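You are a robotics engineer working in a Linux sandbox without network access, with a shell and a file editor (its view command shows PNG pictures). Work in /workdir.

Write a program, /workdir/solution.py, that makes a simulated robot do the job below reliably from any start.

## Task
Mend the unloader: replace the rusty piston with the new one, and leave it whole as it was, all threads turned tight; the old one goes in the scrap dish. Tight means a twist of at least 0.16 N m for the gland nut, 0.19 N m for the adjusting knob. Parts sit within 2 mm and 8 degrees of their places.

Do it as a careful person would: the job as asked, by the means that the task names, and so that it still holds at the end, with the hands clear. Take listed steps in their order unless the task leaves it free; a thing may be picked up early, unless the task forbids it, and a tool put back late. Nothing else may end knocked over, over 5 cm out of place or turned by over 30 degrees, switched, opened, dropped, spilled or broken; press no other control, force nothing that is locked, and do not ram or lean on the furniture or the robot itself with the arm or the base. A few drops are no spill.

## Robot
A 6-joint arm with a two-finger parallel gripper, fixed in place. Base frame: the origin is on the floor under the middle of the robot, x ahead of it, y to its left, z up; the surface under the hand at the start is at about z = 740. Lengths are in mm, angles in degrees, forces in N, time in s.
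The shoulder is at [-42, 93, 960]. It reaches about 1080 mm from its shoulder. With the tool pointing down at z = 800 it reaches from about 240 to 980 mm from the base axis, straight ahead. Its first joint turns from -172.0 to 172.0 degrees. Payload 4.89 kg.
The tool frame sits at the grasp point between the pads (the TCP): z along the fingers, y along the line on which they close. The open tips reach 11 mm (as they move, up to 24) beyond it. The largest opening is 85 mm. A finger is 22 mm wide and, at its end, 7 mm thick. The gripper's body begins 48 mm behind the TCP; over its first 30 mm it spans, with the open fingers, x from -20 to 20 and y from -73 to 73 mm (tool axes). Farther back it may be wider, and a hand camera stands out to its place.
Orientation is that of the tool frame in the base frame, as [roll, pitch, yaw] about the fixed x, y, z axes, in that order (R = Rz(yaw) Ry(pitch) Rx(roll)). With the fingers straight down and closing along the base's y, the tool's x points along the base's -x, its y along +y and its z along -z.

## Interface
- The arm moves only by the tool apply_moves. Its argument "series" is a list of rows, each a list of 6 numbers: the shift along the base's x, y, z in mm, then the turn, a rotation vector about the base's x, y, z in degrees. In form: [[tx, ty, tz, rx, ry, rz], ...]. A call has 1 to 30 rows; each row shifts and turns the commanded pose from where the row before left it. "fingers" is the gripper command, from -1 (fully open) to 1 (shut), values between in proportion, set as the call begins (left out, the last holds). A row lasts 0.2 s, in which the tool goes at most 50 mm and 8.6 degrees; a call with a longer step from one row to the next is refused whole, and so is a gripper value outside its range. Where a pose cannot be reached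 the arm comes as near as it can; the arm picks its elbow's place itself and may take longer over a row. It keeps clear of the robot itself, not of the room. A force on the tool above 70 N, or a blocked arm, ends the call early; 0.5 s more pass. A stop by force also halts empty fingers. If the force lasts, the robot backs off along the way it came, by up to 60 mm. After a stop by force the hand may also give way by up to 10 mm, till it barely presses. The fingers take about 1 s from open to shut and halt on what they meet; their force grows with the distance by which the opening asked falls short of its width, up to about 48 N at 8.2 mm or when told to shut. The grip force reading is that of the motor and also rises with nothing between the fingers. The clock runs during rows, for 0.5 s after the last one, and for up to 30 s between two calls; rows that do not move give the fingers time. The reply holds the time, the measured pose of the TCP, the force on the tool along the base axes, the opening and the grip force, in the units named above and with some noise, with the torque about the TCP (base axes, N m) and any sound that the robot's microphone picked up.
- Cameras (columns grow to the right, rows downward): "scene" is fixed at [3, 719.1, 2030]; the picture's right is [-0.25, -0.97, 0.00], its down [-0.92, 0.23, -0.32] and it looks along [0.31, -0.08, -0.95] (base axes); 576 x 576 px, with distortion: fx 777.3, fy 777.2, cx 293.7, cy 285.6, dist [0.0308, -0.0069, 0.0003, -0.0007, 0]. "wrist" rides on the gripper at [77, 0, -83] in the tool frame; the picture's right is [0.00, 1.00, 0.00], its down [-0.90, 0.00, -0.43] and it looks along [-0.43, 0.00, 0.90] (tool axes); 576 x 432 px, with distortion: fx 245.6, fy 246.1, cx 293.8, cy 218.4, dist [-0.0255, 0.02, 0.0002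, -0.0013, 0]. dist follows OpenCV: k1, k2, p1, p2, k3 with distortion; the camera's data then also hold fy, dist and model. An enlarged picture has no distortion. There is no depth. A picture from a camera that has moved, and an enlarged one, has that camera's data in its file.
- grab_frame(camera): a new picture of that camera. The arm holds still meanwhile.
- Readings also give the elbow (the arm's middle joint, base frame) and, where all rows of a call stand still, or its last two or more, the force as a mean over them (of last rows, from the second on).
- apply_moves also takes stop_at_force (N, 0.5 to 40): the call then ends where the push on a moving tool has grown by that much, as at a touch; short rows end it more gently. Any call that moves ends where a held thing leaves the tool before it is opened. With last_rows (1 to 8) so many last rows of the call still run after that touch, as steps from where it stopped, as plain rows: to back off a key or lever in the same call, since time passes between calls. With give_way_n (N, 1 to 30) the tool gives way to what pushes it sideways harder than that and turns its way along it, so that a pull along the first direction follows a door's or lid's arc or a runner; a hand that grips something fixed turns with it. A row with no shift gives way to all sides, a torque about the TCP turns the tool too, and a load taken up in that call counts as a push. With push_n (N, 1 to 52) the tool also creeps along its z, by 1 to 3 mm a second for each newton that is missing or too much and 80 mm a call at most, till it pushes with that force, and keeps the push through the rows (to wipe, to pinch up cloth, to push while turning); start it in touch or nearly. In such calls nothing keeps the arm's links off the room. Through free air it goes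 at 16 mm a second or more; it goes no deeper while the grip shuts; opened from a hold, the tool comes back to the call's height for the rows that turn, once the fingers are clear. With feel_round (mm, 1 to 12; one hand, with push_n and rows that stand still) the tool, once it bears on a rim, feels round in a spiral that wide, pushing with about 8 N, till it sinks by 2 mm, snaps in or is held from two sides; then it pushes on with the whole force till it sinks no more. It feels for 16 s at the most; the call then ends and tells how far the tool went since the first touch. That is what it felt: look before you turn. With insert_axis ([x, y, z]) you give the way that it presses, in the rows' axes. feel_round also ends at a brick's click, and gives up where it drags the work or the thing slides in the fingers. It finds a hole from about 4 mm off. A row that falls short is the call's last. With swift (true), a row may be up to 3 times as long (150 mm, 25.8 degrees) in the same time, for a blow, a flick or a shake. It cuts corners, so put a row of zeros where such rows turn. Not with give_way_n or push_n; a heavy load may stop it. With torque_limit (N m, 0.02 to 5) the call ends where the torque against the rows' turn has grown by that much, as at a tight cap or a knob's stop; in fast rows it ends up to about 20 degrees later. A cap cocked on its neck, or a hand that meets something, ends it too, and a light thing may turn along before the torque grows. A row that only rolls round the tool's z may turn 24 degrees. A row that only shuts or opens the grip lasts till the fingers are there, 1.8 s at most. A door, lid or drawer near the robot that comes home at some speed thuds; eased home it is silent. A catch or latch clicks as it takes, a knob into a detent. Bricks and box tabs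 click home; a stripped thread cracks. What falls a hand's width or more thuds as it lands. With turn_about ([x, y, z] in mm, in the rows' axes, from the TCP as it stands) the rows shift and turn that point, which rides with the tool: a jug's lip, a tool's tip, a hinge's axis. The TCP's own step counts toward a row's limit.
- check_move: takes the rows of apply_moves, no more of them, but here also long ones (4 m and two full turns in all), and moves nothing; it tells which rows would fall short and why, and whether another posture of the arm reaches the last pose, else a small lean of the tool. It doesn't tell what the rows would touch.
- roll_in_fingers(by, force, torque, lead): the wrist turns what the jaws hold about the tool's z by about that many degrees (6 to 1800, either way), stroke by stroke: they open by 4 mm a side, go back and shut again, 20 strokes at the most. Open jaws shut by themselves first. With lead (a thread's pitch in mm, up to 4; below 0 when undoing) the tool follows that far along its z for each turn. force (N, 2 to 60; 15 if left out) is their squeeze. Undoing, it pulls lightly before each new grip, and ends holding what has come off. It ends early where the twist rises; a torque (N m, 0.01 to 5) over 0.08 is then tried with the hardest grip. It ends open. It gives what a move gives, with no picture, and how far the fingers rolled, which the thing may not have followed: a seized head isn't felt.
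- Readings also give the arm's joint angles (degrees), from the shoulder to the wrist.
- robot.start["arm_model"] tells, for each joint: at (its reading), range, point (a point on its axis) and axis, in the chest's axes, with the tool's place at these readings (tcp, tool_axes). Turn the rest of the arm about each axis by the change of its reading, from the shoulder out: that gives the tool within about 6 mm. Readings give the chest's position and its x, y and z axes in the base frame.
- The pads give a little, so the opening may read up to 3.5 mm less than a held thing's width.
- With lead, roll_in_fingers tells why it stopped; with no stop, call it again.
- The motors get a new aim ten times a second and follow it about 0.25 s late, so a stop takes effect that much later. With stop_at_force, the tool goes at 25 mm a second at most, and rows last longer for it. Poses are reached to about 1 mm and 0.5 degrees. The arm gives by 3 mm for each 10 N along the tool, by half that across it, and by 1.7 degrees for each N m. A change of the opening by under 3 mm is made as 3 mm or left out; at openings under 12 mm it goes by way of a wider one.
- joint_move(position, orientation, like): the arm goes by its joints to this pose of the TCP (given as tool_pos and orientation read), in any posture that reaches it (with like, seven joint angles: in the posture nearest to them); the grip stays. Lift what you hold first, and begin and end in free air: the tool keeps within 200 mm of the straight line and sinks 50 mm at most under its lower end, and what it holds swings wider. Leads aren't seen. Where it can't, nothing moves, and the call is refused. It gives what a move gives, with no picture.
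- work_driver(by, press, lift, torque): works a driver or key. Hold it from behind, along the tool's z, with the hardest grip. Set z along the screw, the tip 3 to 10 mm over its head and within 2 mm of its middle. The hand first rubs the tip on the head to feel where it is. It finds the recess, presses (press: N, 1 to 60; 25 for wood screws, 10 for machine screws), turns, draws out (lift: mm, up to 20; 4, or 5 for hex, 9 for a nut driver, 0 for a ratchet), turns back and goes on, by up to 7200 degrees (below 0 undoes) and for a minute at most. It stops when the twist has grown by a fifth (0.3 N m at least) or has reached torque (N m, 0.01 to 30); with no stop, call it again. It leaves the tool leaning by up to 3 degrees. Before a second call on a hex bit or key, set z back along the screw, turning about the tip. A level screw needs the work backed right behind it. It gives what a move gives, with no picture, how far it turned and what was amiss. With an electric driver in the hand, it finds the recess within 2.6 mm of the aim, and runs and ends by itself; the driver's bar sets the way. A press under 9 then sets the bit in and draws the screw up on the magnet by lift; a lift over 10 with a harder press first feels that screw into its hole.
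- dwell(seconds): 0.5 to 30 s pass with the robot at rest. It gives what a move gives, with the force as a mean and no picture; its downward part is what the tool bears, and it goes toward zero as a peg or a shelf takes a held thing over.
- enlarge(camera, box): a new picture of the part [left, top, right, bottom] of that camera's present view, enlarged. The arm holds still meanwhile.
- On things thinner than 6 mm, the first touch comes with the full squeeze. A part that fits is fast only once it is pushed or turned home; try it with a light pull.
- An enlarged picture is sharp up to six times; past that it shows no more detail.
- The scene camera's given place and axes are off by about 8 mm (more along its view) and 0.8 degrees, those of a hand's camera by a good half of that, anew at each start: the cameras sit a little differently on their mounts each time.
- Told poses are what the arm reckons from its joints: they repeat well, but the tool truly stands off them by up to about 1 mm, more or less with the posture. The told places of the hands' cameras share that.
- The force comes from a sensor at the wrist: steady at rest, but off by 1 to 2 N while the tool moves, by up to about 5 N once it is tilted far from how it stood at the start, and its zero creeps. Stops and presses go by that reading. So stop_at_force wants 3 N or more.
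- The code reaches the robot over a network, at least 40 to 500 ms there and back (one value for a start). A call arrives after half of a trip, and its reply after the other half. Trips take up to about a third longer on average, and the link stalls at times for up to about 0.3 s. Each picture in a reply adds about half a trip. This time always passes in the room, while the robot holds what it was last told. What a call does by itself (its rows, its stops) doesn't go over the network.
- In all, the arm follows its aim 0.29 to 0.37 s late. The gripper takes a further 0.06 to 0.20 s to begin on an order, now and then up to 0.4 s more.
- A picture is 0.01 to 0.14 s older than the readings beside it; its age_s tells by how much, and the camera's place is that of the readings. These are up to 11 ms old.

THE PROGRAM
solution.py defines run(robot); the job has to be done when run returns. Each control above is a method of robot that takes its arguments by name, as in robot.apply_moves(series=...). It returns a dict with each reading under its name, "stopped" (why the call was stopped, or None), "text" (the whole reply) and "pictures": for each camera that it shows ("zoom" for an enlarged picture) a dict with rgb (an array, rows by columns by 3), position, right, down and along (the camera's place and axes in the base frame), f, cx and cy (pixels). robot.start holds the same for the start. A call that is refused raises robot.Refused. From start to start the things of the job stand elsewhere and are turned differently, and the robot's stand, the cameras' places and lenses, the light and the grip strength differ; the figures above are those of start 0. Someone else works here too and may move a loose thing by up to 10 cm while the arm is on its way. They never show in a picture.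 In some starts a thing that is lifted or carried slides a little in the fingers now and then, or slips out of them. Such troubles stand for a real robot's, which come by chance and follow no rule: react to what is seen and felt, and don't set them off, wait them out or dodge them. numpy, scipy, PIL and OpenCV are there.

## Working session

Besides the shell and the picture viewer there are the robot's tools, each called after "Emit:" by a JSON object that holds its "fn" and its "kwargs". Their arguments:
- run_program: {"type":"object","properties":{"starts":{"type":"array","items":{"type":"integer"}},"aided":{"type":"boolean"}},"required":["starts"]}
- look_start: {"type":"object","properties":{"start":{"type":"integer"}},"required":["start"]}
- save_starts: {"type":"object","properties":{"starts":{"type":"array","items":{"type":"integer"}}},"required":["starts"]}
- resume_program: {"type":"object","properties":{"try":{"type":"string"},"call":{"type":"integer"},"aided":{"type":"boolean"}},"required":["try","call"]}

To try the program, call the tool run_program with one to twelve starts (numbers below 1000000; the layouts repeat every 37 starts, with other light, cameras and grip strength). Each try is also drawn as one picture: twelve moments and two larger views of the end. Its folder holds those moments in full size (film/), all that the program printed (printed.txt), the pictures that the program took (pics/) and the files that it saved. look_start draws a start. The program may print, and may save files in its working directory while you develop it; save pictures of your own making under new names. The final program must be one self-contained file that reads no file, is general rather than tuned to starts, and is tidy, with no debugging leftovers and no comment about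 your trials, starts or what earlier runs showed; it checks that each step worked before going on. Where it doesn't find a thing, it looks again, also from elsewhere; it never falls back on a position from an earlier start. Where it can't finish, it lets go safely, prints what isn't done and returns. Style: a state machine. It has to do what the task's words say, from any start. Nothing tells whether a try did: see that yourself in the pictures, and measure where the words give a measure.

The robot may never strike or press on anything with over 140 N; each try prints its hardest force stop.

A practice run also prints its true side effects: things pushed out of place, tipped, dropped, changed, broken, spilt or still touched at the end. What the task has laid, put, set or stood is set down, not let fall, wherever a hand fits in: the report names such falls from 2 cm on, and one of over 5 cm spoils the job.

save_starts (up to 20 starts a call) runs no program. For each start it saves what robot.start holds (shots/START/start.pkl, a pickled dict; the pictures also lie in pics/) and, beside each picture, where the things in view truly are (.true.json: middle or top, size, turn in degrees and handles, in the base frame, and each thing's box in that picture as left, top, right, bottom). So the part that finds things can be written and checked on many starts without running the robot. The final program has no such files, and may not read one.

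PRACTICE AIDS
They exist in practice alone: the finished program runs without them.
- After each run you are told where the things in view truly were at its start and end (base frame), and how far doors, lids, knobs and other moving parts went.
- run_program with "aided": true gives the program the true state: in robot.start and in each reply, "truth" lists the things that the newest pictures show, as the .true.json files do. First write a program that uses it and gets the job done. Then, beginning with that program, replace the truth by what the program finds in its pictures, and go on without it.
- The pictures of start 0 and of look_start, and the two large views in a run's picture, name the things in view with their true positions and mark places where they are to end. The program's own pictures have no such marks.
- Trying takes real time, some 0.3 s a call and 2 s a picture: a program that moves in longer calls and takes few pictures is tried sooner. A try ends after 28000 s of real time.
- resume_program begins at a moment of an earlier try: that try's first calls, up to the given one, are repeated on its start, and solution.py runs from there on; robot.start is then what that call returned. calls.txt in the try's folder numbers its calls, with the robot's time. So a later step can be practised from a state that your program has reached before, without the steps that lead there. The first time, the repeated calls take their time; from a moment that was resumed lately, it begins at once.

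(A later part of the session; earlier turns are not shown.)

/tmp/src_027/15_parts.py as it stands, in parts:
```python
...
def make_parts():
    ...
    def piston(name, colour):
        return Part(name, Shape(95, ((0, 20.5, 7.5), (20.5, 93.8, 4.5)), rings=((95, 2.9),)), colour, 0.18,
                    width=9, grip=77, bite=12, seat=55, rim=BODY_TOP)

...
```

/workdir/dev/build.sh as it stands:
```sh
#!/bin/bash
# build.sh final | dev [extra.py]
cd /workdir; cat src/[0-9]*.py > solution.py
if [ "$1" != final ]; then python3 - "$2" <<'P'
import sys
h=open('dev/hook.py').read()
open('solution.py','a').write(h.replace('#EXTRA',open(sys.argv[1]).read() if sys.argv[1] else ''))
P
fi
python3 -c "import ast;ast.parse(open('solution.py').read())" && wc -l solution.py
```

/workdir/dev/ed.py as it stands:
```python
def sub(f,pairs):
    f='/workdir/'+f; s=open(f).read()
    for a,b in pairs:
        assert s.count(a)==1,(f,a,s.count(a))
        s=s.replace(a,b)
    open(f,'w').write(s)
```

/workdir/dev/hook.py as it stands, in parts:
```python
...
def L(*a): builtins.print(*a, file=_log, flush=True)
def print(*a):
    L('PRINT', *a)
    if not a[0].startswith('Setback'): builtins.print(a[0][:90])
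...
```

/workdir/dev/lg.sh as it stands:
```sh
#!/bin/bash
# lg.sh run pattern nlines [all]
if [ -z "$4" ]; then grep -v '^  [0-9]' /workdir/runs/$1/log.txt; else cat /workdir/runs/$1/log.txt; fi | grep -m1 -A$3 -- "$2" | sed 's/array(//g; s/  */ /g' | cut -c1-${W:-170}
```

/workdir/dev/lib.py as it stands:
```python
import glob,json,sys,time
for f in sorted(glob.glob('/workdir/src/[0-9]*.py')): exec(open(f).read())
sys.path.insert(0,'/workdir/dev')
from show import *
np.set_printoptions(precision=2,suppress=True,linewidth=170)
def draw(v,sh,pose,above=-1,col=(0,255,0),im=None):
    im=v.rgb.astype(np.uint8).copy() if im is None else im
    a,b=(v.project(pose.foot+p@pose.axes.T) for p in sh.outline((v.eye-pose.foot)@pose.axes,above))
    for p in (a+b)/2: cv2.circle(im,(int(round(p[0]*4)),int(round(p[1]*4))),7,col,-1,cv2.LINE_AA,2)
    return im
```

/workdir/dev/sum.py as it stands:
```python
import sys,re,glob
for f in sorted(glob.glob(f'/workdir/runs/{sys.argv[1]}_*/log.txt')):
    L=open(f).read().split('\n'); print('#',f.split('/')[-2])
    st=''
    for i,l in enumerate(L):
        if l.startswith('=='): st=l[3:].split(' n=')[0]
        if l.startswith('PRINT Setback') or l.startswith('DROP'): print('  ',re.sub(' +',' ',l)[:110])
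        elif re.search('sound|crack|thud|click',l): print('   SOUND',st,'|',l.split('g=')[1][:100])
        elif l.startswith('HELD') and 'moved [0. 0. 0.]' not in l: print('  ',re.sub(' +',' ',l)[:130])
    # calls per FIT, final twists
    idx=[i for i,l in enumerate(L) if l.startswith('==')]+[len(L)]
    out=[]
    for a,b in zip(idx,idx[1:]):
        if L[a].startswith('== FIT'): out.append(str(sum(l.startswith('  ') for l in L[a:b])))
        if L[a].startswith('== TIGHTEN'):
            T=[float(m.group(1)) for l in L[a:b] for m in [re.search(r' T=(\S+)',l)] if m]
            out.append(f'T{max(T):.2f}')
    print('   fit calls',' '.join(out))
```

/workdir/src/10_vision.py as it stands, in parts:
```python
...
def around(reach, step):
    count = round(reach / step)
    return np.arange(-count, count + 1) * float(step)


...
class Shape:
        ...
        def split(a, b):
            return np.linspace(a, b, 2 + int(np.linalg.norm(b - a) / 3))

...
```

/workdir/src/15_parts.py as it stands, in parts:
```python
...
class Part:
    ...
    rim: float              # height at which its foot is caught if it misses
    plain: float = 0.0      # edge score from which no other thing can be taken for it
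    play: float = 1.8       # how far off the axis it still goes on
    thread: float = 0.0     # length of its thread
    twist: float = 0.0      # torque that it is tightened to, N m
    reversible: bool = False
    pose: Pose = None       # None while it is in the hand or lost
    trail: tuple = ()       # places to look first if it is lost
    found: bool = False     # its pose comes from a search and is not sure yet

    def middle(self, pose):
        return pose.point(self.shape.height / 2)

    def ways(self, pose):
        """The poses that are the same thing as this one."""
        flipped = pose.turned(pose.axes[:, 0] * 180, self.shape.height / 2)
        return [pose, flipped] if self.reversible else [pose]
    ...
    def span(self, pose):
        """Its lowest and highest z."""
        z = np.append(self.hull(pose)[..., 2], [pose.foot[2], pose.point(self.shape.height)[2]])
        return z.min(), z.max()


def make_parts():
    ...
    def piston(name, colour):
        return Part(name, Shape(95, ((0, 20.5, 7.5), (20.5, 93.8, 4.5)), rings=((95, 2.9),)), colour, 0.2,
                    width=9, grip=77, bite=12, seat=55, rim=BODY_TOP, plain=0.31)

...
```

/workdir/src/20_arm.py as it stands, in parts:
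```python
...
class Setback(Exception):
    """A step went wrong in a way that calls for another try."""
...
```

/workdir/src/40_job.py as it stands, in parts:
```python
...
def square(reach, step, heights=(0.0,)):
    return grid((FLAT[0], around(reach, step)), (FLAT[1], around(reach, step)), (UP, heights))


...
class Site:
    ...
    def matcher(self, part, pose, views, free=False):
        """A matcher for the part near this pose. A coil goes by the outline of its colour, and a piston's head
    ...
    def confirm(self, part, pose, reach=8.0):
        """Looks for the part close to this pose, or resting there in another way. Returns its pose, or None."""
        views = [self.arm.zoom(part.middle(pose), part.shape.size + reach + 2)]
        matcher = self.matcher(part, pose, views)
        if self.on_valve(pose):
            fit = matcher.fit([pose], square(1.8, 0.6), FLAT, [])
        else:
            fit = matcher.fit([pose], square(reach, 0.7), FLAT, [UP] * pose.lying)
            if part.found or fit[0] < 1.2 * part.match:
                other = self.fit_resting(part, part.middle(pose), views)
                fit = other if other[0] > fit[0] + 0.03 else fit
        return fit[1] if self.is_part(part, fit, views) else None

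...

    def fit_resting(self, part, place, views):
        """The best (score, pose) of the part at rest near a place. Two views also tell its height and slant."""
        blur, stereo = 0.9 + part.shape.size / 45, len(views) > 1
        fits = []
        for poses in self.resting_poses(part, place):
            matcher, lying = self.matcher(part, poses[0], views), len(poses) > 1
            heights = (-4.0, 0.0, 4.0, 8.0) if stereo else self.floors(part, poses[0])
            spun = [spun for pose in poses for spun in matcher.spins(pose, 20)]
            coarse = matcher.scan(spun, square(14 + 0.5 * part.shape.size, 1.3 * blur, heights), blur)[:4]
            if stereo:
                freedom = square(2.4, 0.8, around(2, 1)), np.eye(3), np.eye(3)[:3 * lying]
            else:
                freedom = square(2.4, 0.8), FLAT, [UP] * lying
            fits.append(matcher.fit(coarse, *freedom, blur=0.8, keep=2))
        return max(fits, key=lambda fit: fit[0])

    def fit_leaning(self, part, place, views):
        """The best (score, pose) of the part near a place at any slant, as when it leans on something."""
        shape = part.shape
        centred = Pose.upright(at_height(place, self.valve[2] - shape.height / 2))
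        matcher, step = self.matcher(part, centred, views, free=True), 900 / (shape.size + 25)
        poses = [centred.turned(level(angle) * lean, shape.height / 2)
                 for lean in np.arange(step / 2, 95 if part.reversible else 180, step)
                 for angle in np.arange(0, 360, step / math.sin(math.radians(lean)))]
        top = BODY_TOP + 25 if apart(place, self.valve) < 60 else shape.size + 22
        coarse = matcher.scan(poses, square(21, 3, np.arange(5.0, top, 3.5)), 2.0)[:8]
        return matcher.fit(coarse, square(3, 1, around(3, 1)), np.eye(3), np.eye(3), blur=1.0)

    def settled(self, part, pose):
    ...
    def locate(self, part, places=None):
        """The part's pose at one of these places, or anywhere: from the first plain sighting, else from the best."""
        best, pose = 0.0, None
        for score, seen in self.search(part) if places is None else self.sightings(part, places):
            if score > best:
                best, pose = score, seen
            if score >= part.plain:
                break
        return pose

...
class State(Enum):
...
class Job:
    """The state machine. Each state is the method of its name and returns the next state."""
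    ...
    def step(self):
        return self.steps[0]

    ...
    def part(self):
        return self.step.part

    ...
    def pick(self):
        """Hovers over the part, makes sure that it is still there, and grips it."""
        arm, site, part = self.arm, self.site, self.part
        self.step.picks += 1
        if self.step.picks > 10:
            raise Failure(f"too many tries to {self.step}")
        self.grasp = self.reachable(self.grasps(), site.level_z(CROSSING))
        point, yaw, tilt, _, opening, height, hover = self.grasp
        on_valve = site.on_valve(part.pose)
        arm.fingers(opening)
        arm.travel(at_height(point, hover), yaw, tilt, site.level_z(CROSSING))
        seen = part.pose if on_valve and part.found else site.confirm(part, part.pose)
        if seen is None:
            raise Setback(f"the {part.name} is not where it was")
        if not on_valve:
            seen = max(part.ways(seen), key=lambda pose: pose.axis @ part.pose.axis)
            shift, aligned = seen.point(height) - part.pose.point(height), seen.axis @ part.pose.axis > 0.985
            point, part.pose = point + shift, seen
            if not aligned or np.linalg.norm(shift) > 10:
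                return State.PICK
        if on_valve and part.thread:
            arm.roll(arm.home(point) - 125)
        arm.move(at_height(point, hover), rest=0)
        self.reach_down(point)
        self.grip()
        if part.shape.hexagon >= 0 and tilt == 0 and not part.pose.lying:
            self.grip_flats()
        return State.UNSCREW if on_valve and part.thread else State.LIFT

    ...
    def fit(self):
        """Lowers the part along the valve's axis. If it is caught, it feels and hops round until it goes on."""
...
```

```bash
cd /workdir; W=170 bash dev/lg.sh 028_start18 "DROP fit the new piston" 100 | grep -v '^REST'; cat dev/offline.py; ls dev
```

```text
DROP fit the new piston GOAL [ 10.5 -27.4 193.9]
PRINT Setback in FIT: it slipped out of the fingers.
== SEARCH fit the new piston n=329 t=751.5
SEE 337 new piston True 0.27 mid=[487.1 631.6 781.1] lean=0 err=[48.1 77.6 34.1] tilt=92
LEAN [487.1 631.6 781.1] 41.5s
== PICK fit the new piston n=337 t=767.5
PLAN [472.8 640.9 834.7] yaw-home=89 tilt=0.0 (9, 31.0, np.int64(77), np.float64(872.9637311782772))
SEE 342 new piston True 0.20 mid=[455. 625.9 747.1] lean=92 err=[16. 71.9 0.1] tilt=92
== PICK fit the new piston n=342 t=810.5
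PLAN [410.6 625.4 765.1] yaw-home=120 tilt=55.0 (9, 24.0, np.int64(77), np.float64(795.1877543260233))
SEE 347 new piston False 0.14 mid=[456.1 624.9 747.1] lean=92 err=[17.1 70.9 0.1] tilt=92
PRINT Setback in PICK: the new piston is not where it was.
== SEARCH fit the new piston n=350 t=832.6
SEE 358 new piston False 0.17 mid=[420.9 631.4 778.4] lean=0 err=[-18.1 77.4 31.4] tilt=92
SEE 366 new piston True 0.27 mid=[487.1 631.5 781.9] lean=0 err=[48.1 77.5 34.9] tilt=92
LEAN [487.1 631.5 781.9] 40.7s
== PICK fit the new piston n=366 t=866.5
PLAN [473. 641.2 834.7] yaw-home=88 tilt=0.0 (9, 31.0, np.int64(77), np.float64(872.9678818006317))
SEE 371 new piston False 0.19 mid=[453.3 624.5 755.1] lean=92 err=[14.3 70.5 8.1] tilt=92
PRINT Setback in PICK: the new piston is not where it was.
== SEARCH fit the new piston n=374 t=912.6
SEE 382 new piston True 0.20 mid=[487.6 630.7 778.3] lean=0 err=[48.6 76.7 31.3] tilt=92
LEAN [487.6 630.7 778.3] 40.3s
SEE 390 new piston False 0.16 mid=[421.3 631.2 781.1] lean=0 err=[-17.7 77.2 34.1] tilt=92
SEE 394 new piston False 0.03 mid=[456.6 682.1 857.6] lean=0 err=[ 17.6 128.1 110.6] tilt=92
DISH ([318. , 547.8, 740.7]), 72) [([319.0, 550.0, 744.0], -107.0)]
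CHANGES [[440. , 573.8]), [436. , 521.8]), [320. , 535.8]), [ 378. , 1119.8]), [452. , 623.8]), [472. , 703.8])] truth [('new piston', [439.0, 554.0, 747.0], 92)]
SEE 412 new piston True 0.23 mid=[439.8 553.2 744.5] lean=89 err=[ 0.8 -0.8 -2.5] tilt=92
LEAN [439.8 553.2 744.5] 23.8s
SEE 420 new piston True 0.23 mid=[440.3 553.6 746.2] lean=92 err=[ 1.3 -0.4 -0.8] tilt=92
LEAN [440.3 553.6 746.2] 25.4s
SEE 428 new piston False 0.43 mid=[317.8 548.5 750.4] lean=91 err=[-121.2 -5.5 3.4] tilt=92
SEE 436 new piston False 0.16 mid=[487.3 631.6 776.8] lean=0 err=[48.3 77.6 29.8] tilt=92
SEE 444 new piston False 0.19 mid=[493.4 666.5 747. ] lean=95 err=[ 54.4 112.5 0. ] tilt=92
SEE 452 new piston False 0.14 mid=[476. 570.1 757.1] lean=90 err=[37. 16.1 10.1] tilt=92
SEE 460 new piston False 0.16 mid=[492.4 691.6 751.5] lean=91 err=[ 53.4 137.6 4.5] tilt=92
LEAN [440. 573.8 740.7] 25.8s
SEE 460 new piston False 0.23 mid=[439.9 553.3 744.6] lean=88 err=[ 0.9 -0.7 -2.4] tilt=92
LEAN [436. 521.8 740.7] 24.4s
SEE 460 new piston False 0.16 mid=[438. 534. 745.5] lean=82 err=[ -1. -20. -1.5] tilt=92
LEAN [320. 535.8 740.7] 23.9s
SEE 460 new piston False 0.43 mid=[317.8 548.5 750.5] lean=91 err=[-121.2 -5.5 3.5] tilt=92
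LEAN [494.1 544.5 743.7] 24.2s
SEE 460 new piston True 0.27 mid=[491.3 542.8 756.4] lean=167 err=[ 52.3 -11.2 9.4] tilt=92
LEAN [454. 679.8 740.7] 41.1s
SEE 460 new piston False 0.24 mid=[453.9 684.5 806.4] lean=165 err=[ 14.9 130.5 59.4] tilt=92
== PICK fit the new piston n=460 t=1183.3
PLAN [473.5 639.6 835.1] yaw-home=-89 tilt=0.0 (9, 31.0, np.int64(77), np.float64(873.3816722049305))
SEE 465 new piston False 0.11 mid=[478. 637.5 788.5] lean=16 err=[39. 83.5 41.5] tilt=92
PRINT Setback in PICK: the new piston is not where it was.
== SEARCH fit the new piston n=468 t=1229.1
SEE 476 new piston False 0.20 mid=[487.9 631. 777.7] lean=0 err=[48.9 77. 30.7] tilt=92
SEE 480 new piston False 0.04 mid=[456.5 681.8 866.9] lean=0 err=[ 17.5 127.8 119.9] tilt=92
DISH ([318. , 547.8, 740.7]), 72) [([319.0, 550.0, 744.0], -107.0)]
CHANGES [[440. , 573.8]), [436. , 521.8]), [ 380. , 1119.8]), [320. , 527.8]), [ 590. , 1119.8]), [452. , 623.8])] truth [('new piston', [439.0, 554.0, 747.0], 92)]
SEE 498 new piston True 0.22 mid=[440. 553.2 743.8] lean=89 err=[ 1. -0.8 -3.2] tilt=92
LEAN [440. 553.2 743.8] 22.2s
SEE 506 new piston True 0.23 mid=[440.3 553.8 745.6] lean=92 err=[ 1.3 -0.2 -1.4] tilt=92
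LEAN [440.3 553.8 745.6] 21.1s
SEE 514 new piston False 0.42 mid=[317.8 548.3 750.1] lean=93 err=[-121.2 -5.7 3.1] tilt=92
SEE 522 new piston False 0.16 mid=[455.5 625.2 746.5] lean=93 err=[16.5 71.2 -0.5] tilt=92
SEE 530 new piston False 0.14 mid=[476. 570.4 757.4] lean=91 err=[37. 16.4 10.4] tilt=92
SEE 538 new piston False 0.16 mid=[444.2 709.2 789.7] lean=0 err=[ 5.2 155.2 42.7] tilt=92
LEAN [440. 573.8 740.7] 26.6s
SEE 538 new piston False 0.22 mid=[440. 553.2 744.1] lean=88 err=[ 1. -0.8 -2.9] tilt=92
LEAN [436. 521.8 740.7] 24.5s
SEE 538 new piston False 0.18 mid=[438.1 534.2 744.7] lean=82 err=[ -0.9 -19.8 -2.3] tilt=92
LEAN [320. 527.8 740.7] 22.3s
SEE 538 new piston False 0.42 mid=[317.8 548.4 749.9] lean=93 err=[-121.2 -5.6 2.9] tilt=92
LEAN [494.1 544.5 743.7] 21.6s
SEE 538 new piston True 0.26 mid=[491.1 543.6 754.7] lean=166 err=[ 52.1 -10.4 7.7] tilt=92
LEAN [454. 679.8 740.7] 38.7s
SEE 538 new piston False 0.23 mid=[445.4 682.8 792.6] lean=164 err=[ 6.4 128.8 45.6] tilt=92
== PICK fit the new piston n=538 t=1433.2
PLAN [475. 550.2 773.1] yaw-home=-75 tilt=-35.0 (9, 31.0, np.int64(77), np.float64(876.0357122982774))
SEE 543 new piston False 0.11 mid=[525.7 572.6 747.1] lean=92 err=[86.7 18.6 0.1] tilt=92
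PRINT Setback in PICK: the new piston is not where it was.
exec(open('/workdir/dev/lib.py').read())
NAMES = {'top washer': 'spring washer', 'lower washer': 'spring washer'}
def site_of(run):
    P=load(run); s=Site(None)
    sv=[(m,p) for m,p in P if m['tag'].startswith('SURVEY')]
    s.valve=sv[0][0]['valve']
    V=lambda m,p: View(list(p.values())[0],m['mount'])
    views=[V(*x) for x in sv[:4]]
    s.bench=Bench(s.valve,views); s.dish=s.bench.find_dish(views)
    t=[t for m,_ in sv for t in m['truth'] if t['name']=='new piston'][0]
    s.holder=at_height(t['centre'],s.valve[2]+3)
    return s,{m['n']:(m,V(m,p)) for m,p in P}
def truth(m,part,near):
    c=[t for t in m['truth'] if t['name']==NAMES.get(part.name,part.name)]
    return min(c,key=lambda t:np.linalg.norm(np.array(t['centre'])-near)) if c else None
def rep(tag,part,fit,m,t0):
    mid=part.middle(fit[1]); t=truth(m,part,mid)
    print(tag,f'{fit[0]:.2f} lean={fit[1].lean:.0f}',(mid-t['centre'],t['tilt']) if t else mid,f'{time.time()-t0:.1f}s')
build.sh
cal0.py
collect.py
dr.py
drop.py
ed.py
hook.py
inhand.py
lg.sh
lib.py
lib0.py
lib1.py
mkdrop.py
offline.py
seestat.py
show.py
sum.py
vt.py
```

```bash
cd /workdir; cat > /tmp/z.py <<'E'
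import re,glob,collections,numpy as np
D=collections.defaultdict(list)
for f in sorted(glob.glob('runs/02[2-9]_*/log.txt')):
    st=''
    for l in open(f):
        if l.startswith('=='): st=l.split()[1]
        m=re.match(r'SEE (\d+) (.*) (True|False) (\S+) mid=\[(.*?)\] lean=(\S+) err=\[(.*?)\]',l)
        if m and st in('SEARCH','SURVEY','SCRAP','INSPECT'):
            e=np.array([float(x) for x in m[7].split()])
            if np.linalg.norm(e[:2])<6 and abs(e[2])<15 and m[3]=='True': D[m[2]].append((e[2],m[6]))
for k,v in D.items(): v=sorted(v); print(k,len(v),v[:6],v[-2:])
E
python3 /tmp/z.py; grep -n "resume\|def run" -r dev/*.py | head; ls runs/026_start6; cat runs/026_start6/printed.txt | head -20
```

```text
new piston 48 [(np.float64(-3.2), '89'), (np.float64(-2.7), '87'), (np.float64(-2.5), '89'), (np.float64(-1.5), '0'), (np.float64(-1.5), '0'), (np.float64(-1.4), '92')] [(np.float64(1.7), '0'), (np.float64(3.3), '0')]
rusty piston 68 [(np.float64(-2.6), '92'), (np.float64(-2.2), '92'), (np.float64(-2.1), '92'), (np.float64(-2.0), '91'), (np.float64(-2.0), '92'), (np.float64(-1.9), '92')] [(np.float64(2.5), '91'), (np.float64(2.6), '92')]
valve spring 20 [(np.float64(-2.5), '95'), (np.float64(-2.2), '92'), (np.float64(0.0), '0'), (np.float64(0.0), '0'), (np.float64(0.3), '0'), (np.float64(0.3), '0')] [(np.float64(2.7), '101'), (np.float64(3.2), '80')]
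gland nut 52 [(np.float64(-2.7), '89'), (np.float64(-2.2), '89'), (np.float64(-2.2), '90'), (np.float64(-2.1), '90'), (np.float64(-2.1), '90'), (np.float64(-2.0), '90')] [(np.float64(1.9), '0'), (np.float64(2.9), '0')]
lower washer 19 [(np.float64(-1.7), '0'), (np.float64(-0.6), '0'), (np.float64(-0.5), '0'), (np.float64(-0.2), '0'), (np.float64(-0.2), '0'), (np.float64(-0.1), '0')] [(np.float64(2.0), '0'), (np.float64(2.4), '0')]
adjusting knob 20 [(np.float64(-14.3), '91'), (np.float64(-2.6), '98'), (np.float64(-1.8), '0'), (np.float64(-1.1), '0'), (np.float64(-1.1), '0'), (np.float64(-0.8), '180')] [(np.float64(3.2), '89'), (np.float64(3.3), '86')]
top washer 26 [(np.float64(-1.1), '0'), (np.float64(-1.0), '0'), (np.float64(-0.8), '0'), (np.float64(-0.7), '0'), (np.float64(-0.7), '0'), (np.float64(-0.7), '0')] [(np.float64(1.3), '0'), (np.float64(2.3), '0')]
dev/collect.py:60:def run(robot):
dev/hook.py:59:def run(robot):
calls.txt
film
film.png
printed.txt
solution.py
feel [629.4, -504.9, 881.8] [1.15, 0.3, 6.19] [0.11, 0.14, 0.0] stopped in row 5: it sank and bears again, or is held from t
['stopped in row 5: it sank and bears again, or is held from two sides; the commanded pose is now the measured one']
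rest [629.4, -504.9, 881.8] [0.45, -0.73, 0.23] [0.11, 0.16, 0.0] None
up [629.6, -505.0, 884.6] [0.93, -0.79, -1.85] [0.1, 0.19, -0.01] None
(2.5, 0) [630.8, -505.0, 884.2] [-2.95, 0.45, 0.48] [0.1, 0.4, -0.01] None
(-5, 0) [628.4, -504.8, 884.1] [3.08, -0.57, -1.3] [0.13, -0.1, 0.0] None
(2.5, 2.5) [629.5, -504.1, 884.3] [0.15, -3.13, -0.53] [-0.06, 0.12, -0.03] None
(0, -5) [629.5, -505.9, 884.1] [0.23, 2.97, -0.77] [0.21, 0.09, -0.03] None
(0, 2.5) [629.8, -504.9, 884.7] [0.52, -0.21, -0.97] [0.05, 0.14, -0.02] None
```

```bash
cd /workdir; cat > /tmp/e3.py <<'E'
exec(open('dev/ed.py').read())
sub('src/15_parts.py',[
("colour, 0.2,\n","colour, 0.18,\n"),
("""    found: bool = False ""","""    ghosts: tuple = ()      # places where it seemed to be and then could not be confirmed
    found: bool = False """),
])
sub('src/40_job.py',[
("""    def fit_resting(self, part, place, views):
""","""    def weighed(self, part, fit):
        \"\"\"A fitted (score, pose) with less of a score if it sinks into the bench or has misled before.\"\"\"
        score, pose = fit
        doubts = sum(np.linalg.norm(part.middle(pose) - ghost) < 12 for ghost in part.ghosts)
        sunk = self.valve[2] - part.span(pose)[0]
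        return score * float(np.interp(sunk, (5, 7), (1, 0.5))) * (0.8 if doubts else 1), pose

    def fit_resting(self, part, place, views):
"""),
("""            fits.append(matcher.fit(coarse, *freedom, blur=0.8, keep=2))
""","""            fits.append(self.weighed(part, matcher.fit(coarse, *freedom, blur=0.8, keep=2)))
"""),
("""        return matcher.fit(coarse, square(3, 1, around(3, 1)), np.eye(3), np.eye(3), blur=1.0)
""","""        return self.weighed(part, matcher.fit(coarse, square(3, 1, around(3, 1)), np.eye(3), np.eye(3), blur=1.0))
"""),
])
# ghosts only rank, they never veto
sub('src/40_job.py',[
("""    def weighed(self, part, fit):
        \"\"\"A fitted (score, pose) with less of a score if it sinks into the bench or has misled before.\"\"\"
        score, pose = fit
        doubts = sum(np.linalg.norm(part.middle(pose) - ghost) < 12 for ghost in part.ghosts)
        sunk = self.valve[2] - part.span(pose)[0]
        return score * float(np.interp(sunk, (5, 7), (1, 0.5))) * (0.8 if doubts else 1), pose
""","""    def weighed(self, part, fit):
        \"\"\"A fitted (score, pose), with less of a score if the pose sinks into the bench.\"\"\"
        score, pose = fit
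        return score * float(np.interp(self.valve[2] - part.span(pose)[0], (5, 7), (1, 0.5))), pose
"""),
("""            if score > best:
                best, pose = score, seen
""","""            score *= 0.7 ** sum(np.linalg.norm(part.middle(seen) - ghost) < 12 for ghost in part.ghosts)
            if score > best:
                best, pose = score, seen
"""),
("""        if seen is None:
            raise Setback(f"the {part.name} is not where it was")
""","""        if seen is None:
            part.ghosts += (part.middle(part.pose),) * part.found
            raise Setback(f"the {part.name} is not where it was")
"""),
])
E
python3 /tmp/e3.py
cat > dev/lay.py <<'E'
_laid, _ended = set(), set()
_ct = Job.carry_tilt
def _carry_tilt(self, lean):
    if self.steps and SPY.state == 'PARK' and self.part.name in ('gland nut', 'valve spring') and self.part.name not in _laid:
        return 55.0, 0.0
    return _ct(self, lean)
Job.carry_tilt = _carry_tilt
_park = Job.park
def _p(self):
    n = self.part.name
    r = _park(self); _laid.add(n); return r
Job.park = _p
_holds = Job.holds
def _h(self, pose):
    h = list(_holds(self, pose))
    e = [x for x in h if x[3] != self.part.width]
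    return e if e and self.part.name not in _ended else h
Job.holds = _h
_lift = Job.lift
def _l(self):
    if self.endways: _ended.add(self.part.name); L('ENDWAYS')
    return _lift(self)
Job.lift = _l
E
bash dev/build.sh dev dev/lay.py
```

```text
1784 solution.py
```

Emit:
{"fn": "run_program", "kwargs": {"starts": [7,13], "aided": true}}

```text
start 7: the program ran to its end; ended at 1404 s after 570 calls; force stops 0; side effects: none; picture: runs/029_start7/film.png
truly, at the start (base frame, mm): new piston middle [495.0, 645.0, 790.0], turned -90.0 degrees; adjusting knob middle [455.0, 780.0, 853.0], turned -90.0 degrees; scrap top [294.0, 760.0, 744.0], turned -90.0 degrees; quick coupler middle [389.0, 301.0, 775.0], turned -90.0 degrees; quick coupler middle [389.0, 347.0, 775.0], turned -90.0 degrees; spray bar middle [522.0, 245.0, 777.0], turned -90.0 degrees; jet strainer middle [341.0, 301.0, 756.0], turned -90.0 degrees; swivel castor middle [389.0, 436.0, 790.0], turned -90.0 degrees; jet strainer middle [341.0, 347.0, 756.0], turned -90.0 degrees; height spacer middle [389.0, 393.0, 764.0], turned -90.0 degrees; yellow nozzle middle [341.0, 393.0, 757.0], turned -90.0 degrees; broom leaflet middle [704.0, 245.0, 873.0], turned -90.0 degrees; green nozzle middle [341.0, 439.0, 757.0], turned -90.0 degrees
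truly, at the end (base frame, mm): adjusting knob middle [455.0, 780.0, 853.0], turned 44.0 degrees; rusty piston middle [293.0, 764.0, 750.0], turned -166.0 degrees; scrap top [294.0, 760.0, 744.0], turned -90.0 degrees; swivel castor middle [389.0, 436.0, 790.0], turned -90.0 degrees; green nozzle middle [341.0, 439.0, 757.0], turned -90.0 degrees; yellow nozzle middle [341.0, 393.0, 757.0], turned -90.0 degrees; scrap dish middle [294.0, 760.0, 752.0], turned -90.0 degrees; height spacer middle [389.0, 393.0, 764.0], turned -90.0 degrees; jet strainer middle [341.0, 347.0, 756.0], turned -90.0 degrees; quick coupler middle [389.0, 347.0, 775.0], turned -90.0 degrees
The unloader is mended.

start 13: the program ran to its end; ended at 1246 s after 548 calls; force stops 0; side effects: none; picture: runs/029_start13/film.png
truly, at the start (base frame, mm): new piston middle [545.0, -545.0, 790.0], turned 180.0 degrees; adjusting knob middle [680.0, -505.0, 853.0], turned 180.0 degrees; scrap top [579.0, -365.0, 744.0], turned -150.0 degrees; broom leaflet middle [145.0, -754.0, 873.0], turned 180.0 degrees; spray bar middle [145.0, -572.0, 777.0], turned -180.0 degrees; quick coupler middle [201.0, -439.0, 775.0], turned 180.0 degrees; quick coupler middle [247.0, -439.0, 775.0], turned -180.0 degrees; jet strainer middle [201.0, -391.0, 756.0], turned 180.0 degrees; swivel castor middle [336.0, -439.0, 790.0], turned -180.0 degrees; height spacer middle [293.0, -439.0, 764.0], turned -180.0 degrees; jet strainer middle [247.0, -391.0, 756.0], turned 180.0 degrees; yellow nozzle middle [293.0, -391.0, 757.0], turned -180.0 degrees; green nozzle middle [339.0, -391.0, 757.0], turned -180.0 degrees
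truly, at the end (base frame, mm): adjusting knob middle [680.0, -505.0, 853.0], turned -45.0 degrees; rusty piston middle [577.0, -367.0, 750.0], turned -57.0 degrees; scrap top [579.0, -365.0, 744.0], turned -150.0 degrees; scrap dish middle [579.0, -365.0, 752.0], turned -150.0 degrees; swivel castor middle [336.0, -439.0, 790.0], turned -180.0 degrees; green nozzle middle [339.0, -391.0, 757.0], turned -180.0 degrees; yellow nozzle middle [293.0, -391.0, 757.0], turned -180.0 degrees; height spacer middle [293.0, -439.0, 764.0], turned -180.0 degrees; quick coupler middle [247.0, -439.0, 775.0], turned -180.0 degrees; jet strainer middle [247.0, -391.0, 756.0], turned 180.0 degrees
truly, parts that move: service kit box right front ear turns from 90 (shut) to 0 (open) degrees: -0 at the start, -0 to -0 on the way, -0 at the end; service kit box right side turns from 90 (shut) to 0 (open) degrees: 0 at the start, 0 to 0 on the way, 0 at the end
The unloader is mended.
```

```bash
cd /workdir; python3 dev/sum.py 029; W=150 bash dev/lg.sh 029_start7 "== PARK park the valve spring" 85 | grep -v '^REST'; grep -c ENDWAYS runs/029*/log.txt
```

```text
# 029_start13
   HELD 105 adjusting knob moved [0.6 2.3 5.4] mid=[ 681.4 -500.8 960.7] lean=3 err=[ 0.4 -0.8 -0.3] tilt=3
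   HELD 149 valve spring moved [0. 0. 9.6] mid=[ 432.3 -525.4 799.2] lean=55 err=[ 0.3 -0.4 10.2] tilt=55
   HELD 246 gland nut moved [0. 0. 2.7] mid=[ 431.3 -333.7 791.5] lean=55 err=[ 0.3 -0.7 2.5] tilt=55
   PRINT Setback in LIFT: it slipped out of the fingers.
   fit calls 12 7 T0.25 11 11 11 7 T0.29
# 029_start7
   HELD 149 valve spring moved [ 0. 0. 11.6] mid=[423.4 544.5 800.5] lean=55 err=[ 0.4 -0.5 11.5] tilt=55
   HELD 166 valve spring moved [ 0. 0. -5.2] mid=[437.2 543.9 917.9] lean=55 err=[ 2.2 -2.1 -0.1] tilt=90
   HELD 314 gland nut moved [0. 0. 2.5] mid=[250. 508. 923.4] lean=0 err=[-1. -1. 2.4] tilt=1
   PRINT Setback in PICK: the lower washer is not where it was.
   fit calls 12 7 T0.27 11 11 11 7 T0.31
== PARK park the valve spring n=145 t=336.2
PLAN [431.4 538.5 763.4] yaw-home=-89 tilt=55.0 ([423. , 544.2, 740. ]),)
HELD 149 valve spring moved [ 0. 0. 11.6] mid=[423.4 544.5 800.5] lean=55 err=[ 0.4 -0.5 11.5] tilt=55
SEE 155 valve spring True 0.21 mid=[432.9 545.8 756.2] lean=55 err=[-2.1 0.8 5.2] tilt=90
== PICK park the valve spring n=155 t=359.4
PLAN [432.9 545.8 767.9] yaw-home=88 tilt=0.0 (22, 38, np.int64(15), np.float64(811.0534280538022))
SEE 160 valve spring True 0.23 mid=[437. 543.8 756.2] lean=55 err=[ 2. -1.2 5.2] tilt=90
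== LIFT park the valve spring n=163 t=383.3
HELD 166 valve spring moved [ 0. 0. -5.2] mid=[437.2 543.9 917.9] lean=55 err=[ 2.2 -2.1 -0.1] tilt=90
== PARK park the valve spring n=166 t=392.4
PLAN [434.5 536.5 764.7] yaw-home=-89 tilt=54.6 ([423. , 544.2, 740. ]),)
HELD 170 valve spring moved [0. 0. 0.] mid=[423.8 544.3 786.9] lean=0 err=[-1.2 1.3 2.9] tilt=35
HELD 174 valve spring moved [0. 0. 0.] mid=[423.8 544.3 761.4] lean=0 err=[-1.2 1.3 3.4] tilt=35
SEE 177 valve spring True 0.35 mid=[436.9 535.5 755. ] lean=0 err=[-1.1 0.5 0. ] tilt=0
== PICK park the lower washer n=177 t=417.6
PLAN [455. 780.2 861.4] yaw-home=0 tilt=0.0 (26, 42, 4.5, np.float64(928.0666666666667))
SEE 182 lower washer True 0.27 mid=[455.3 780.1 840.5] lean=0 err=[ 0.3 0.1 -0.5] tilt=0
== LIFT park the lower washer n=185 t=435.9
HELD 187 lower washer moved [0. 0. 0.] mid=[454.6 780.4 915.4] lean=0 err=[-0.4 0.4 -0.6] tilt=0
== PARK park the lower washer n=187 t=440.4
PLAN [278.9 628.3 765.6] yaw-home=45 tilt=0.1 ([279. , 628.2, 740. ]),)
HELD 191 lower washer moved [0. 0. 0.] mid=[279. 628.5 775.9] lean=0 err=[-1. -0.5 -0.1] tilt=0
SEE 197 lower washer True 0.42 mid=[279.2 627.6 744.5] lean=0 err=[ 0.2 -0.4 0.5] tilt=0
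== PICK park the gland nut n=197 t=461.6
PLAN [455. 780.2 847.5] yaw-home=0 tilt=0.0 (27, 47.0, 12, np.float64(927.5875))
SEE 202 gland nut True 0.32 mid=[454.8 780.1 826.5] lean=0 err=[-0.2 0.1 -0.5] tilt=0
== UNSCREW park the gland nut n=206 t=482.3
== LIFT park the gland nut n=237 t=552.7
HELD 239 gland nut moved [0. 0. 0.] mid=[454.7 779.6 920.5] lean=0 err=[ 0.7 -0.4 2.5] tilt=0
== PARK park the gland nut n=239 t=557.2
PLAN [261.1 536.5 767. ] yaw-home=0 tilt=55.0 ([255. , 520.2, 740. ]),)
HELD 243 gland nut moved [0. 0. 0.] mid=[254.9 520. 787.2] lean=55 err=[-0.1 1. 3.2] tilt=55
SEE 249 gland nut True 0.43 mid=[250.1 508.2 749.5] lean=0 err=[ 0.1 -0.8 0.5] tilt=0
== PICK scrap the rusty piston n=249 t=582.2
PLAN [451.2 772.8 880.3] yaw-home=0 tilt=-45.0 (9, 31.0, 77, np.float64(930.127072629736))
SEE 254 rusty piston True 0.56 mid=[455.1 780.8 842.5] lean=0 err=[ 0.1 0.8 -0.5] tilt=0
== LIFT scrap the rusty piston n=257 t=601.1
HELD 259 rusty piston moved [0. 0. 0.] mid=[455.2 780.5 907.4] lean=0 err=[ 0.2 0.5 -0.6] tilt=0
== SCRAP scrap the rusty piston n=259 t=604.9
PLAN [300.4 728. 778.2] yaw-home=-153 tilt=32.0 ()
HELD 263 rusty piston moved [0. 0. 0.] mid=[294.8 763.7 812.7] lean=77 err=[-0.2 -0.3 -0.3] tilt=77
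DISH ([293. , 764.2, 740. ]), 87) [([294.0, 760.0, 744.0], -90.0)]
SEE 277 rusty piston True 0.43 mid=[292.7 764.2 750. ] lean=91 err=[-0.3 0.2 0. ] tilt=92
LEAN [292.7 764.2 750. ] 24.6s
== PICK fit the new piston n=277 t=647.8
PLAN [494.8 645.1 831.7] yaw-home=0 tilt=0.0 (9, 31.0, 77, np.float64(877.1208333333333))
SEE 282 new piston True 0.43 mid=[494.9 645.3 790.5] lean=0 err=[-0.1 0.3 0.5] tilt=0
== LIFT fit the new piston n=285 t=696.2
HELD 287 new piston moved [0. 0. 0.] mid=[495. 644.6 893.8] lean=0 err=[-0. -0.4 0.8] tilt=0
== FIT fit the new piston n=287 t=701.6
PLAN [455.1 780.4 883.6] yaw-home=0 tilt=0.1 ()
HELD 291 new piston moved [0. 0. 0.] mid=[454.9 780.3 891.8] lean=0 err=[-0.1 0.3 -0.2] tilt=0
SEE 303 new piston True 0.41 mid=[454.9 780.4 842.7] lean=0 err=[-0.1 0.4 -0.3] tilt=0
== PICK fit the gland nut n=303 t=732.2
PLAN [250.1 508.2 770.5] yaw-home=-15 tilt=0.0 (27, 47.0, 12, np.float64(796.5875))
SEE 308 gland nut True 0.44 mid=[249.9 508.5 749.5] lean=0 err=[-0.1 -0.5 0.5] tilt=0
== LIFT fit the gland nut n=311 t=752.8
HELD 314 gland nut moved [0. 0. 2.5] mid=[250. 508. 923.4] lean=0 err=[-1. -1. 2.4] tilt=1
== FIT fit the gland nut n=314 t=762.2
PLAN [455.1 780.5 849.3] yaw-home=-0 tilt=-0.1 ()
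HELD 317 gland nut moved [0. 0. 0.] mid=[455.1 780.5 921.6] lean=0 err=[-0.9 -1.5 1.6] tilt=1
== TIGHTEN fit the gland nut n=323 t=782.5
SEE 361 gland nut True 0.31 mid=[454.9 780.3 826.6] lean=0 err=[-0.1 0.3 -0.4] tilt=0
== PICK fit the lower washer n=361 t=878.2
PLAN [279.2 627.6 765.4] yaw-home=-15 tilt=0.0 (26, 42, 4.5, np.float64(787.0666666666667))
SEE 367 lower washer False 0.02 mid=[287.1 630.8 744.5] lean=0 notruth
PRINT Setback in PICK: the lower washer is not where it was.
== SEARCH fit the lower washer n=370 t=900.7
SEE 378 lower washer False 0.05 mid=[293. 617.8 775.4] lean=91 err=[-10. 48.8 31.4] tilt=0
SEE 382 lower washer False 0.18 mid=[455. 780. 832.7] lean=0 notruth
DISH ([295. , 760.2, 740. ]), 87) [([294.0, 760.0, 744.0], -90.0)]
CHANGES [[225. , 600.2]), [473. , 806.2]), [305. , 778.2]), [411. , 592.2]), [267. , 796.2]), [857. , 482.2])] truth []
SEE 400 lower washer True 0.34 mid=[224.8 599.3 745.7] lean=0 err=[-0.2 0.3 1.7] tilt=0
== PICK fit the lower washer n=400 t=966.1
PLAN [224.8 599.3 765.4] yaw-home=-75 tilt=0.0 (26, 42, 4.5, np.float64(787.0666666666667))
SEE 406 lower washer True 0.38 mid=[224.8 599.1 744.5] lean=0 err=[-0.2 0.1 0.5] tilt=0
== LIFT fit the lower washer n=411 t=995.2
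HELD 414 lower washer moved [0. 0. 0.] mid=[224.9 599.4 915.5] lean=0 err=[-0.1 -0.6 -0.5] tilt=0
== FIT fit the lower washer n=414 t=1004.5
runs/029_start13/log.txt:0
runs/029_start7/log.txt:0
```

```bash
cd /workdir; cat > /tmp/e4.py <<'E'
exec(open('dev/ed.py').read())
sub('src/40_job.py',[
("if part.found or fit[0] < 1.2 * part.match:","if part.found or pose.lying or fit[0] < 1.2 * part.match:"),
])
E
python3 /tmp/e4.py
cat > dev/lay.py <<'E'
_laid, _ended = set(), set()
def _victim(self):
    return self.steps and self.step.goal is State.FIT and self.part.name in ('gland nut', 'valve spring', 'lower washer') and self.part.name not in _laid
_ct = Job.carry_tilt
def _carry_tilt(self, lean):
    return (55.0, 0.0) if SPY.state == 'PARK' and _victim(self) else _ct(self, lean)
Job.carry_tilt = _carry_tilt
_park = Job.park
def _p(self):
    n, v = self.part.name, _victim(self)
    r = _park(self)
    if v: _laid.add(n)
    return r
Job.park = _p
_holds = Job.holds
def _h(self, pose):
    h = list(_holds(self, pose))
    if _victim(self): return [x for x in h if x[1] == -35]
    e = [x for x in h if x[3] != self.part.width]
    return e if e and self.part.name not in _ended else h
Job.holds = _h
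_lift = Job.lift
def _l(self):
    if self.endways: _ended.add(self.part.name); L('ENDWAYS')
    return _lift(self)
Job.lift = _l
E
bash dev/build.sh dev dev/lay.py; W=150 bash dev/lg.sh 029_start13 "== PICK park the adjusting" 12;  W=150 bash dev/lg.sh 029_start13 "slipped" 12
```

```text
1787 solution.py
== PICK park the adjusting knob n=49 t=85.1
PLAN [ 679.9 -505.3 874.5] yaw-home=0 tilt=0.0 (50, 66, 68, np.float64(929.74))
SEE 54 adjusting knob True 0.40 mid=[ 679.6 -505.1 853.2] lean=0 err=[-0.4 -0.1 0.2] tilt=0
== UNSCREW park the adjusting knob n=58 t=132.8
== LIFT park the adjusting knob n=103 t=225.7
HELD 105 adjusting knob moved [0.6 2.3 5.4] mid=[ 681.4 -500.8 960.7] lean=3 err=[ 0.4 -0.8 -0.3] tilt=3
== PARK park the adjusting knob n=105 t=230.1
PLAN [ 751.3 -354.9 799.6] yaw-home=0 tilt=-2.9 ([ 755.9, -357.3, 740.2]),)
HELD 109 adjusting knob moved [0. 0. 0.] mid=[ 756. -357.6 815.2] lean=0 err=[0. 0.4 0.2] tilt=0
SEE 115 adjusting knob True 0.39 mid=[ 756.1 -357.6 783.2] lean=0 err=[-0.9 0.4 0.2] tilt=0
== PICK park the top washer n=115 t=251.0
PLAN [ 679.9 -505.3 900.6] yaw-home=0 tilt=0.0 (26, 42, 4.5, np.float64(928.2666666666668))
SEE 120 top washer True 0.32 mid=[ 679.8 -505.2 879.7] lean=0 err=[-0.2 -0.2 -0.3] tilt=0
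PRINT Setback in LIFT: it slipped out of the fingers.
== SEARCH fit the new piston n=292 t=633.9
REST [ 544.4 -544.8 909.1] 5.4s
SEE 300 new piston True 0.38 mid=[ 544.5 -545.5 790.3] lean=0 err=[-0.5 -0.5 -0.7] tilt=0
LEAN [ 544.5 -545.5 790.3] 22.1s
== PICK fit the new piston n=300 t=648.9
PLAN [ 544.5 -545.5 831.9] yaw-home=0 tilt=0.0 (9, 31.0, 77, np.float64(877.3208333333333))
REST [ 544.5 -545.5 790.7] 0.5s
SEE 305 new piston True 0.41 mid=[ 544.8 -545.7 790.7] lean=0 err=[-0.2 -0.7 -0.3] tilt=0
== LIFT fit the new piston n=308 t=693.6
HELD 310 new piston moved [0. 0. 0.] mid=[ 544.5 -546. 893.2] lean=0 err=[0.5 0. 0.2] tilt=0
== FIT fit the new piston n=310 t=698.9
PLAN [ 680. -505.3 884.2] yaw-home=0 tilt=0.3 ()
```

Emit:
{"fn": "run_program", "kwargs": {"starts": [7,13], "aided": true}}

```text
start 7: the program ran to its end; ended at 1221 s after 494 calls; force stops 0; side effects: none; picture: runs/030_start7/film.png
truly, at the start (base frame, mm): new piston middle [495.0, 645.0, 790.0], turned -90.0 degrees; adjusting knob middle [455.0, 780.0, 853.0], turned -90.0 degrees; scrap top [294.0, 760.0, 744.0], turned -90.0 degrees; quick coupler middle [389.0, 301.0, 775.0], turned -90.0 degrees; quick coupler middle [389.0, 347.0, 775.0], turned -90.0 degrees; spray bar middle [522.0, 245.0, 777.0], turned -90.0 degrees; jet strainer middle [341.0, 301.0, 756.0], turned -90.0 degrees; swivel castor middle [389.0, 436.0, 790.0], turned -90.0 degrees; jet strainer middle [341.0, 347.0, 756.0], turned -90.0 degrees; height spacer middle [389.0, 393.0, 764.0], turned -90.0 degrees; yellow nozzle middle [341.0, 393.0, 757.0], turned -90.0 degrees; broom leaflet middle [704.0, 245.0, 873.0], turned -90.0 degrees; green nozzle middle [341.0, 439.0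, 757.0], turned -90.0 degrees
truly, at the end (base frame, mm): new piston middle [455.0, 780.0, 843.0], turned -83.0 degrees; spring washer middle [436.0, 544.0, 744.0], turned -53.0 degrees; valve spring middle [412.0, 676.0, 755.0], turned -46.0 degrees; spring washer middle [291.0, 568.0, 744.0], turned -85.0 degrees; gland nut middle [292.0, 641.0, 754.0], turned -155.0 degrees; adjusting knob middle [376.0, 604.0, 783.0], turned 34.0 degrees; rusty piston middle [293.0, 765.0, 750.0], turned -168.0 degrees; scrap top [294.0, 760.0, 744.0], turned -90.0 degrees; swivel castor middle [389.0, 436.0, 790.0], turned -90.0 degrees; green nozzle middle [341.0, 439.0, 757.0], turned -90.0 degrees; yellow nozzle middle [341.0, 393.0, 757.0], turned -90.0 degrees; height spacer middle [389.0, 393.0, 764.0], turned -90.0 degrees; scrap dish middle [294.0, 760.0, 752.0], turned -90.0 degrees; quick coupler middle [389.0, 347.0, 775.0], turned -90.0 degrees; jet strainer middle [341.0, 347.0, 756.0], turned -90.0 degrees
Cannot go on: too many tries to fit the gland nut.
Not done: fit the gland nut; fit the lower washer; fit the valve spring; fit the top washe

start 13: the program ran to its end; ended at 1182 s after 531 calls; force stops 0; side effects: wb leaflet was pushed out of place; picture: runs/030_start13/film.png
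truly, at the start (base frame, mm): new piston middle [545.0, -545.0, 790.0], turned 180.0 degrees; adjusting knob middle [680.0, -505.0, 853.0], turned 180.0 degrees; scrap top [579.0, -365.0, 744.0], turned -150.0 degrees; broom leaflet middle [145.0, -754.0, 873.0], turned 180.0 degrees; spray bar middle [145.0, -572.0, 777.0], turned -180.0 degrees; quick coupler middle [201.0, -439.0, 775.0], turned 180.0 degrees; quick coupler middle [247.0, -439.0, 775.0], turned -180.0 degrees; jet strainer middle [201.0, -391.0, 756.0], turned 180.0 degrees; swivel castor middle [336.0, -439.0, 790.0], turned -180.0 degrees; height spacer middle [293.0, -439.0, 764.0], turned -180.0 degrees; jet strainer middle [247.0, -391.0, 756.0], turned 180.0 degrees; yellow nozzle middle [293.0, -391.0, 757.0], turned -180.0 degrees; green nozzle middle [339.0, -391.0, 757.0], turned -180.0 degrees
truly, at the end (base frame, mm): new piston middle [680.0, -505.0, 843.0], turned -171.0 degrees; spring washer middle [432.0, -525.0, 744.0], turned 120.0 degrees; valve spring middle [432.0, -586.0, 755.0], turned 162.0 degrees; spring washer middle [456.0, -466.0, 744.0], turned 170.0 degrees; gland nut middle [576.0, -621.0, 749.0], turned -49.0 degrees; adjusting knob middle [757.0, -355.0, 783.0], turned -43.0 degrees; rusty piston middle [576.0, -367.0, 750.0], turned -57.0 degrees; scrap top [579.0, -365.0, 744.0], turned -150.0 degrees; swivel castor middle [336.0, -439.0, 790.0], turned -180.0 degrees; green nozzle middle [339.0, -391.0, 757.0], turned -180.0 degrees; height spacer middle [293.0, -439.0, 764.0], turned -180.0 degrees; yellow nozzle middle [293.0, -391.0, 757.0], turned -180.0 degrees; quick coupler middle [247.0, -439.0, 775.0], turned -180.0 degrees; scrap dish middle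 [579.0, -365.0, 752.0], turned -150.0 degrees; jet strainer middle [247.0, -391.0, 756.0], turned 180.0 degrees; quick coupler middle [201.0, -439.0, 775.0], turned 180.0 degrees
truly, parts that move: service kit box right front ear turns from 90 (shut) to 0 (open) degrees: -0 at the start, -0 to -0 on the way, -0 at the end; service kit box right side turns from 90 (shut) to 0 (open) degrees: 0 at the start, 0 to 0 on the way, 0 at the end
Cannot go on: too many tries to fit the gland nut.
Not done: fit the gland nut; fit the lower washer; fit the valve spring; fit the top washe
```

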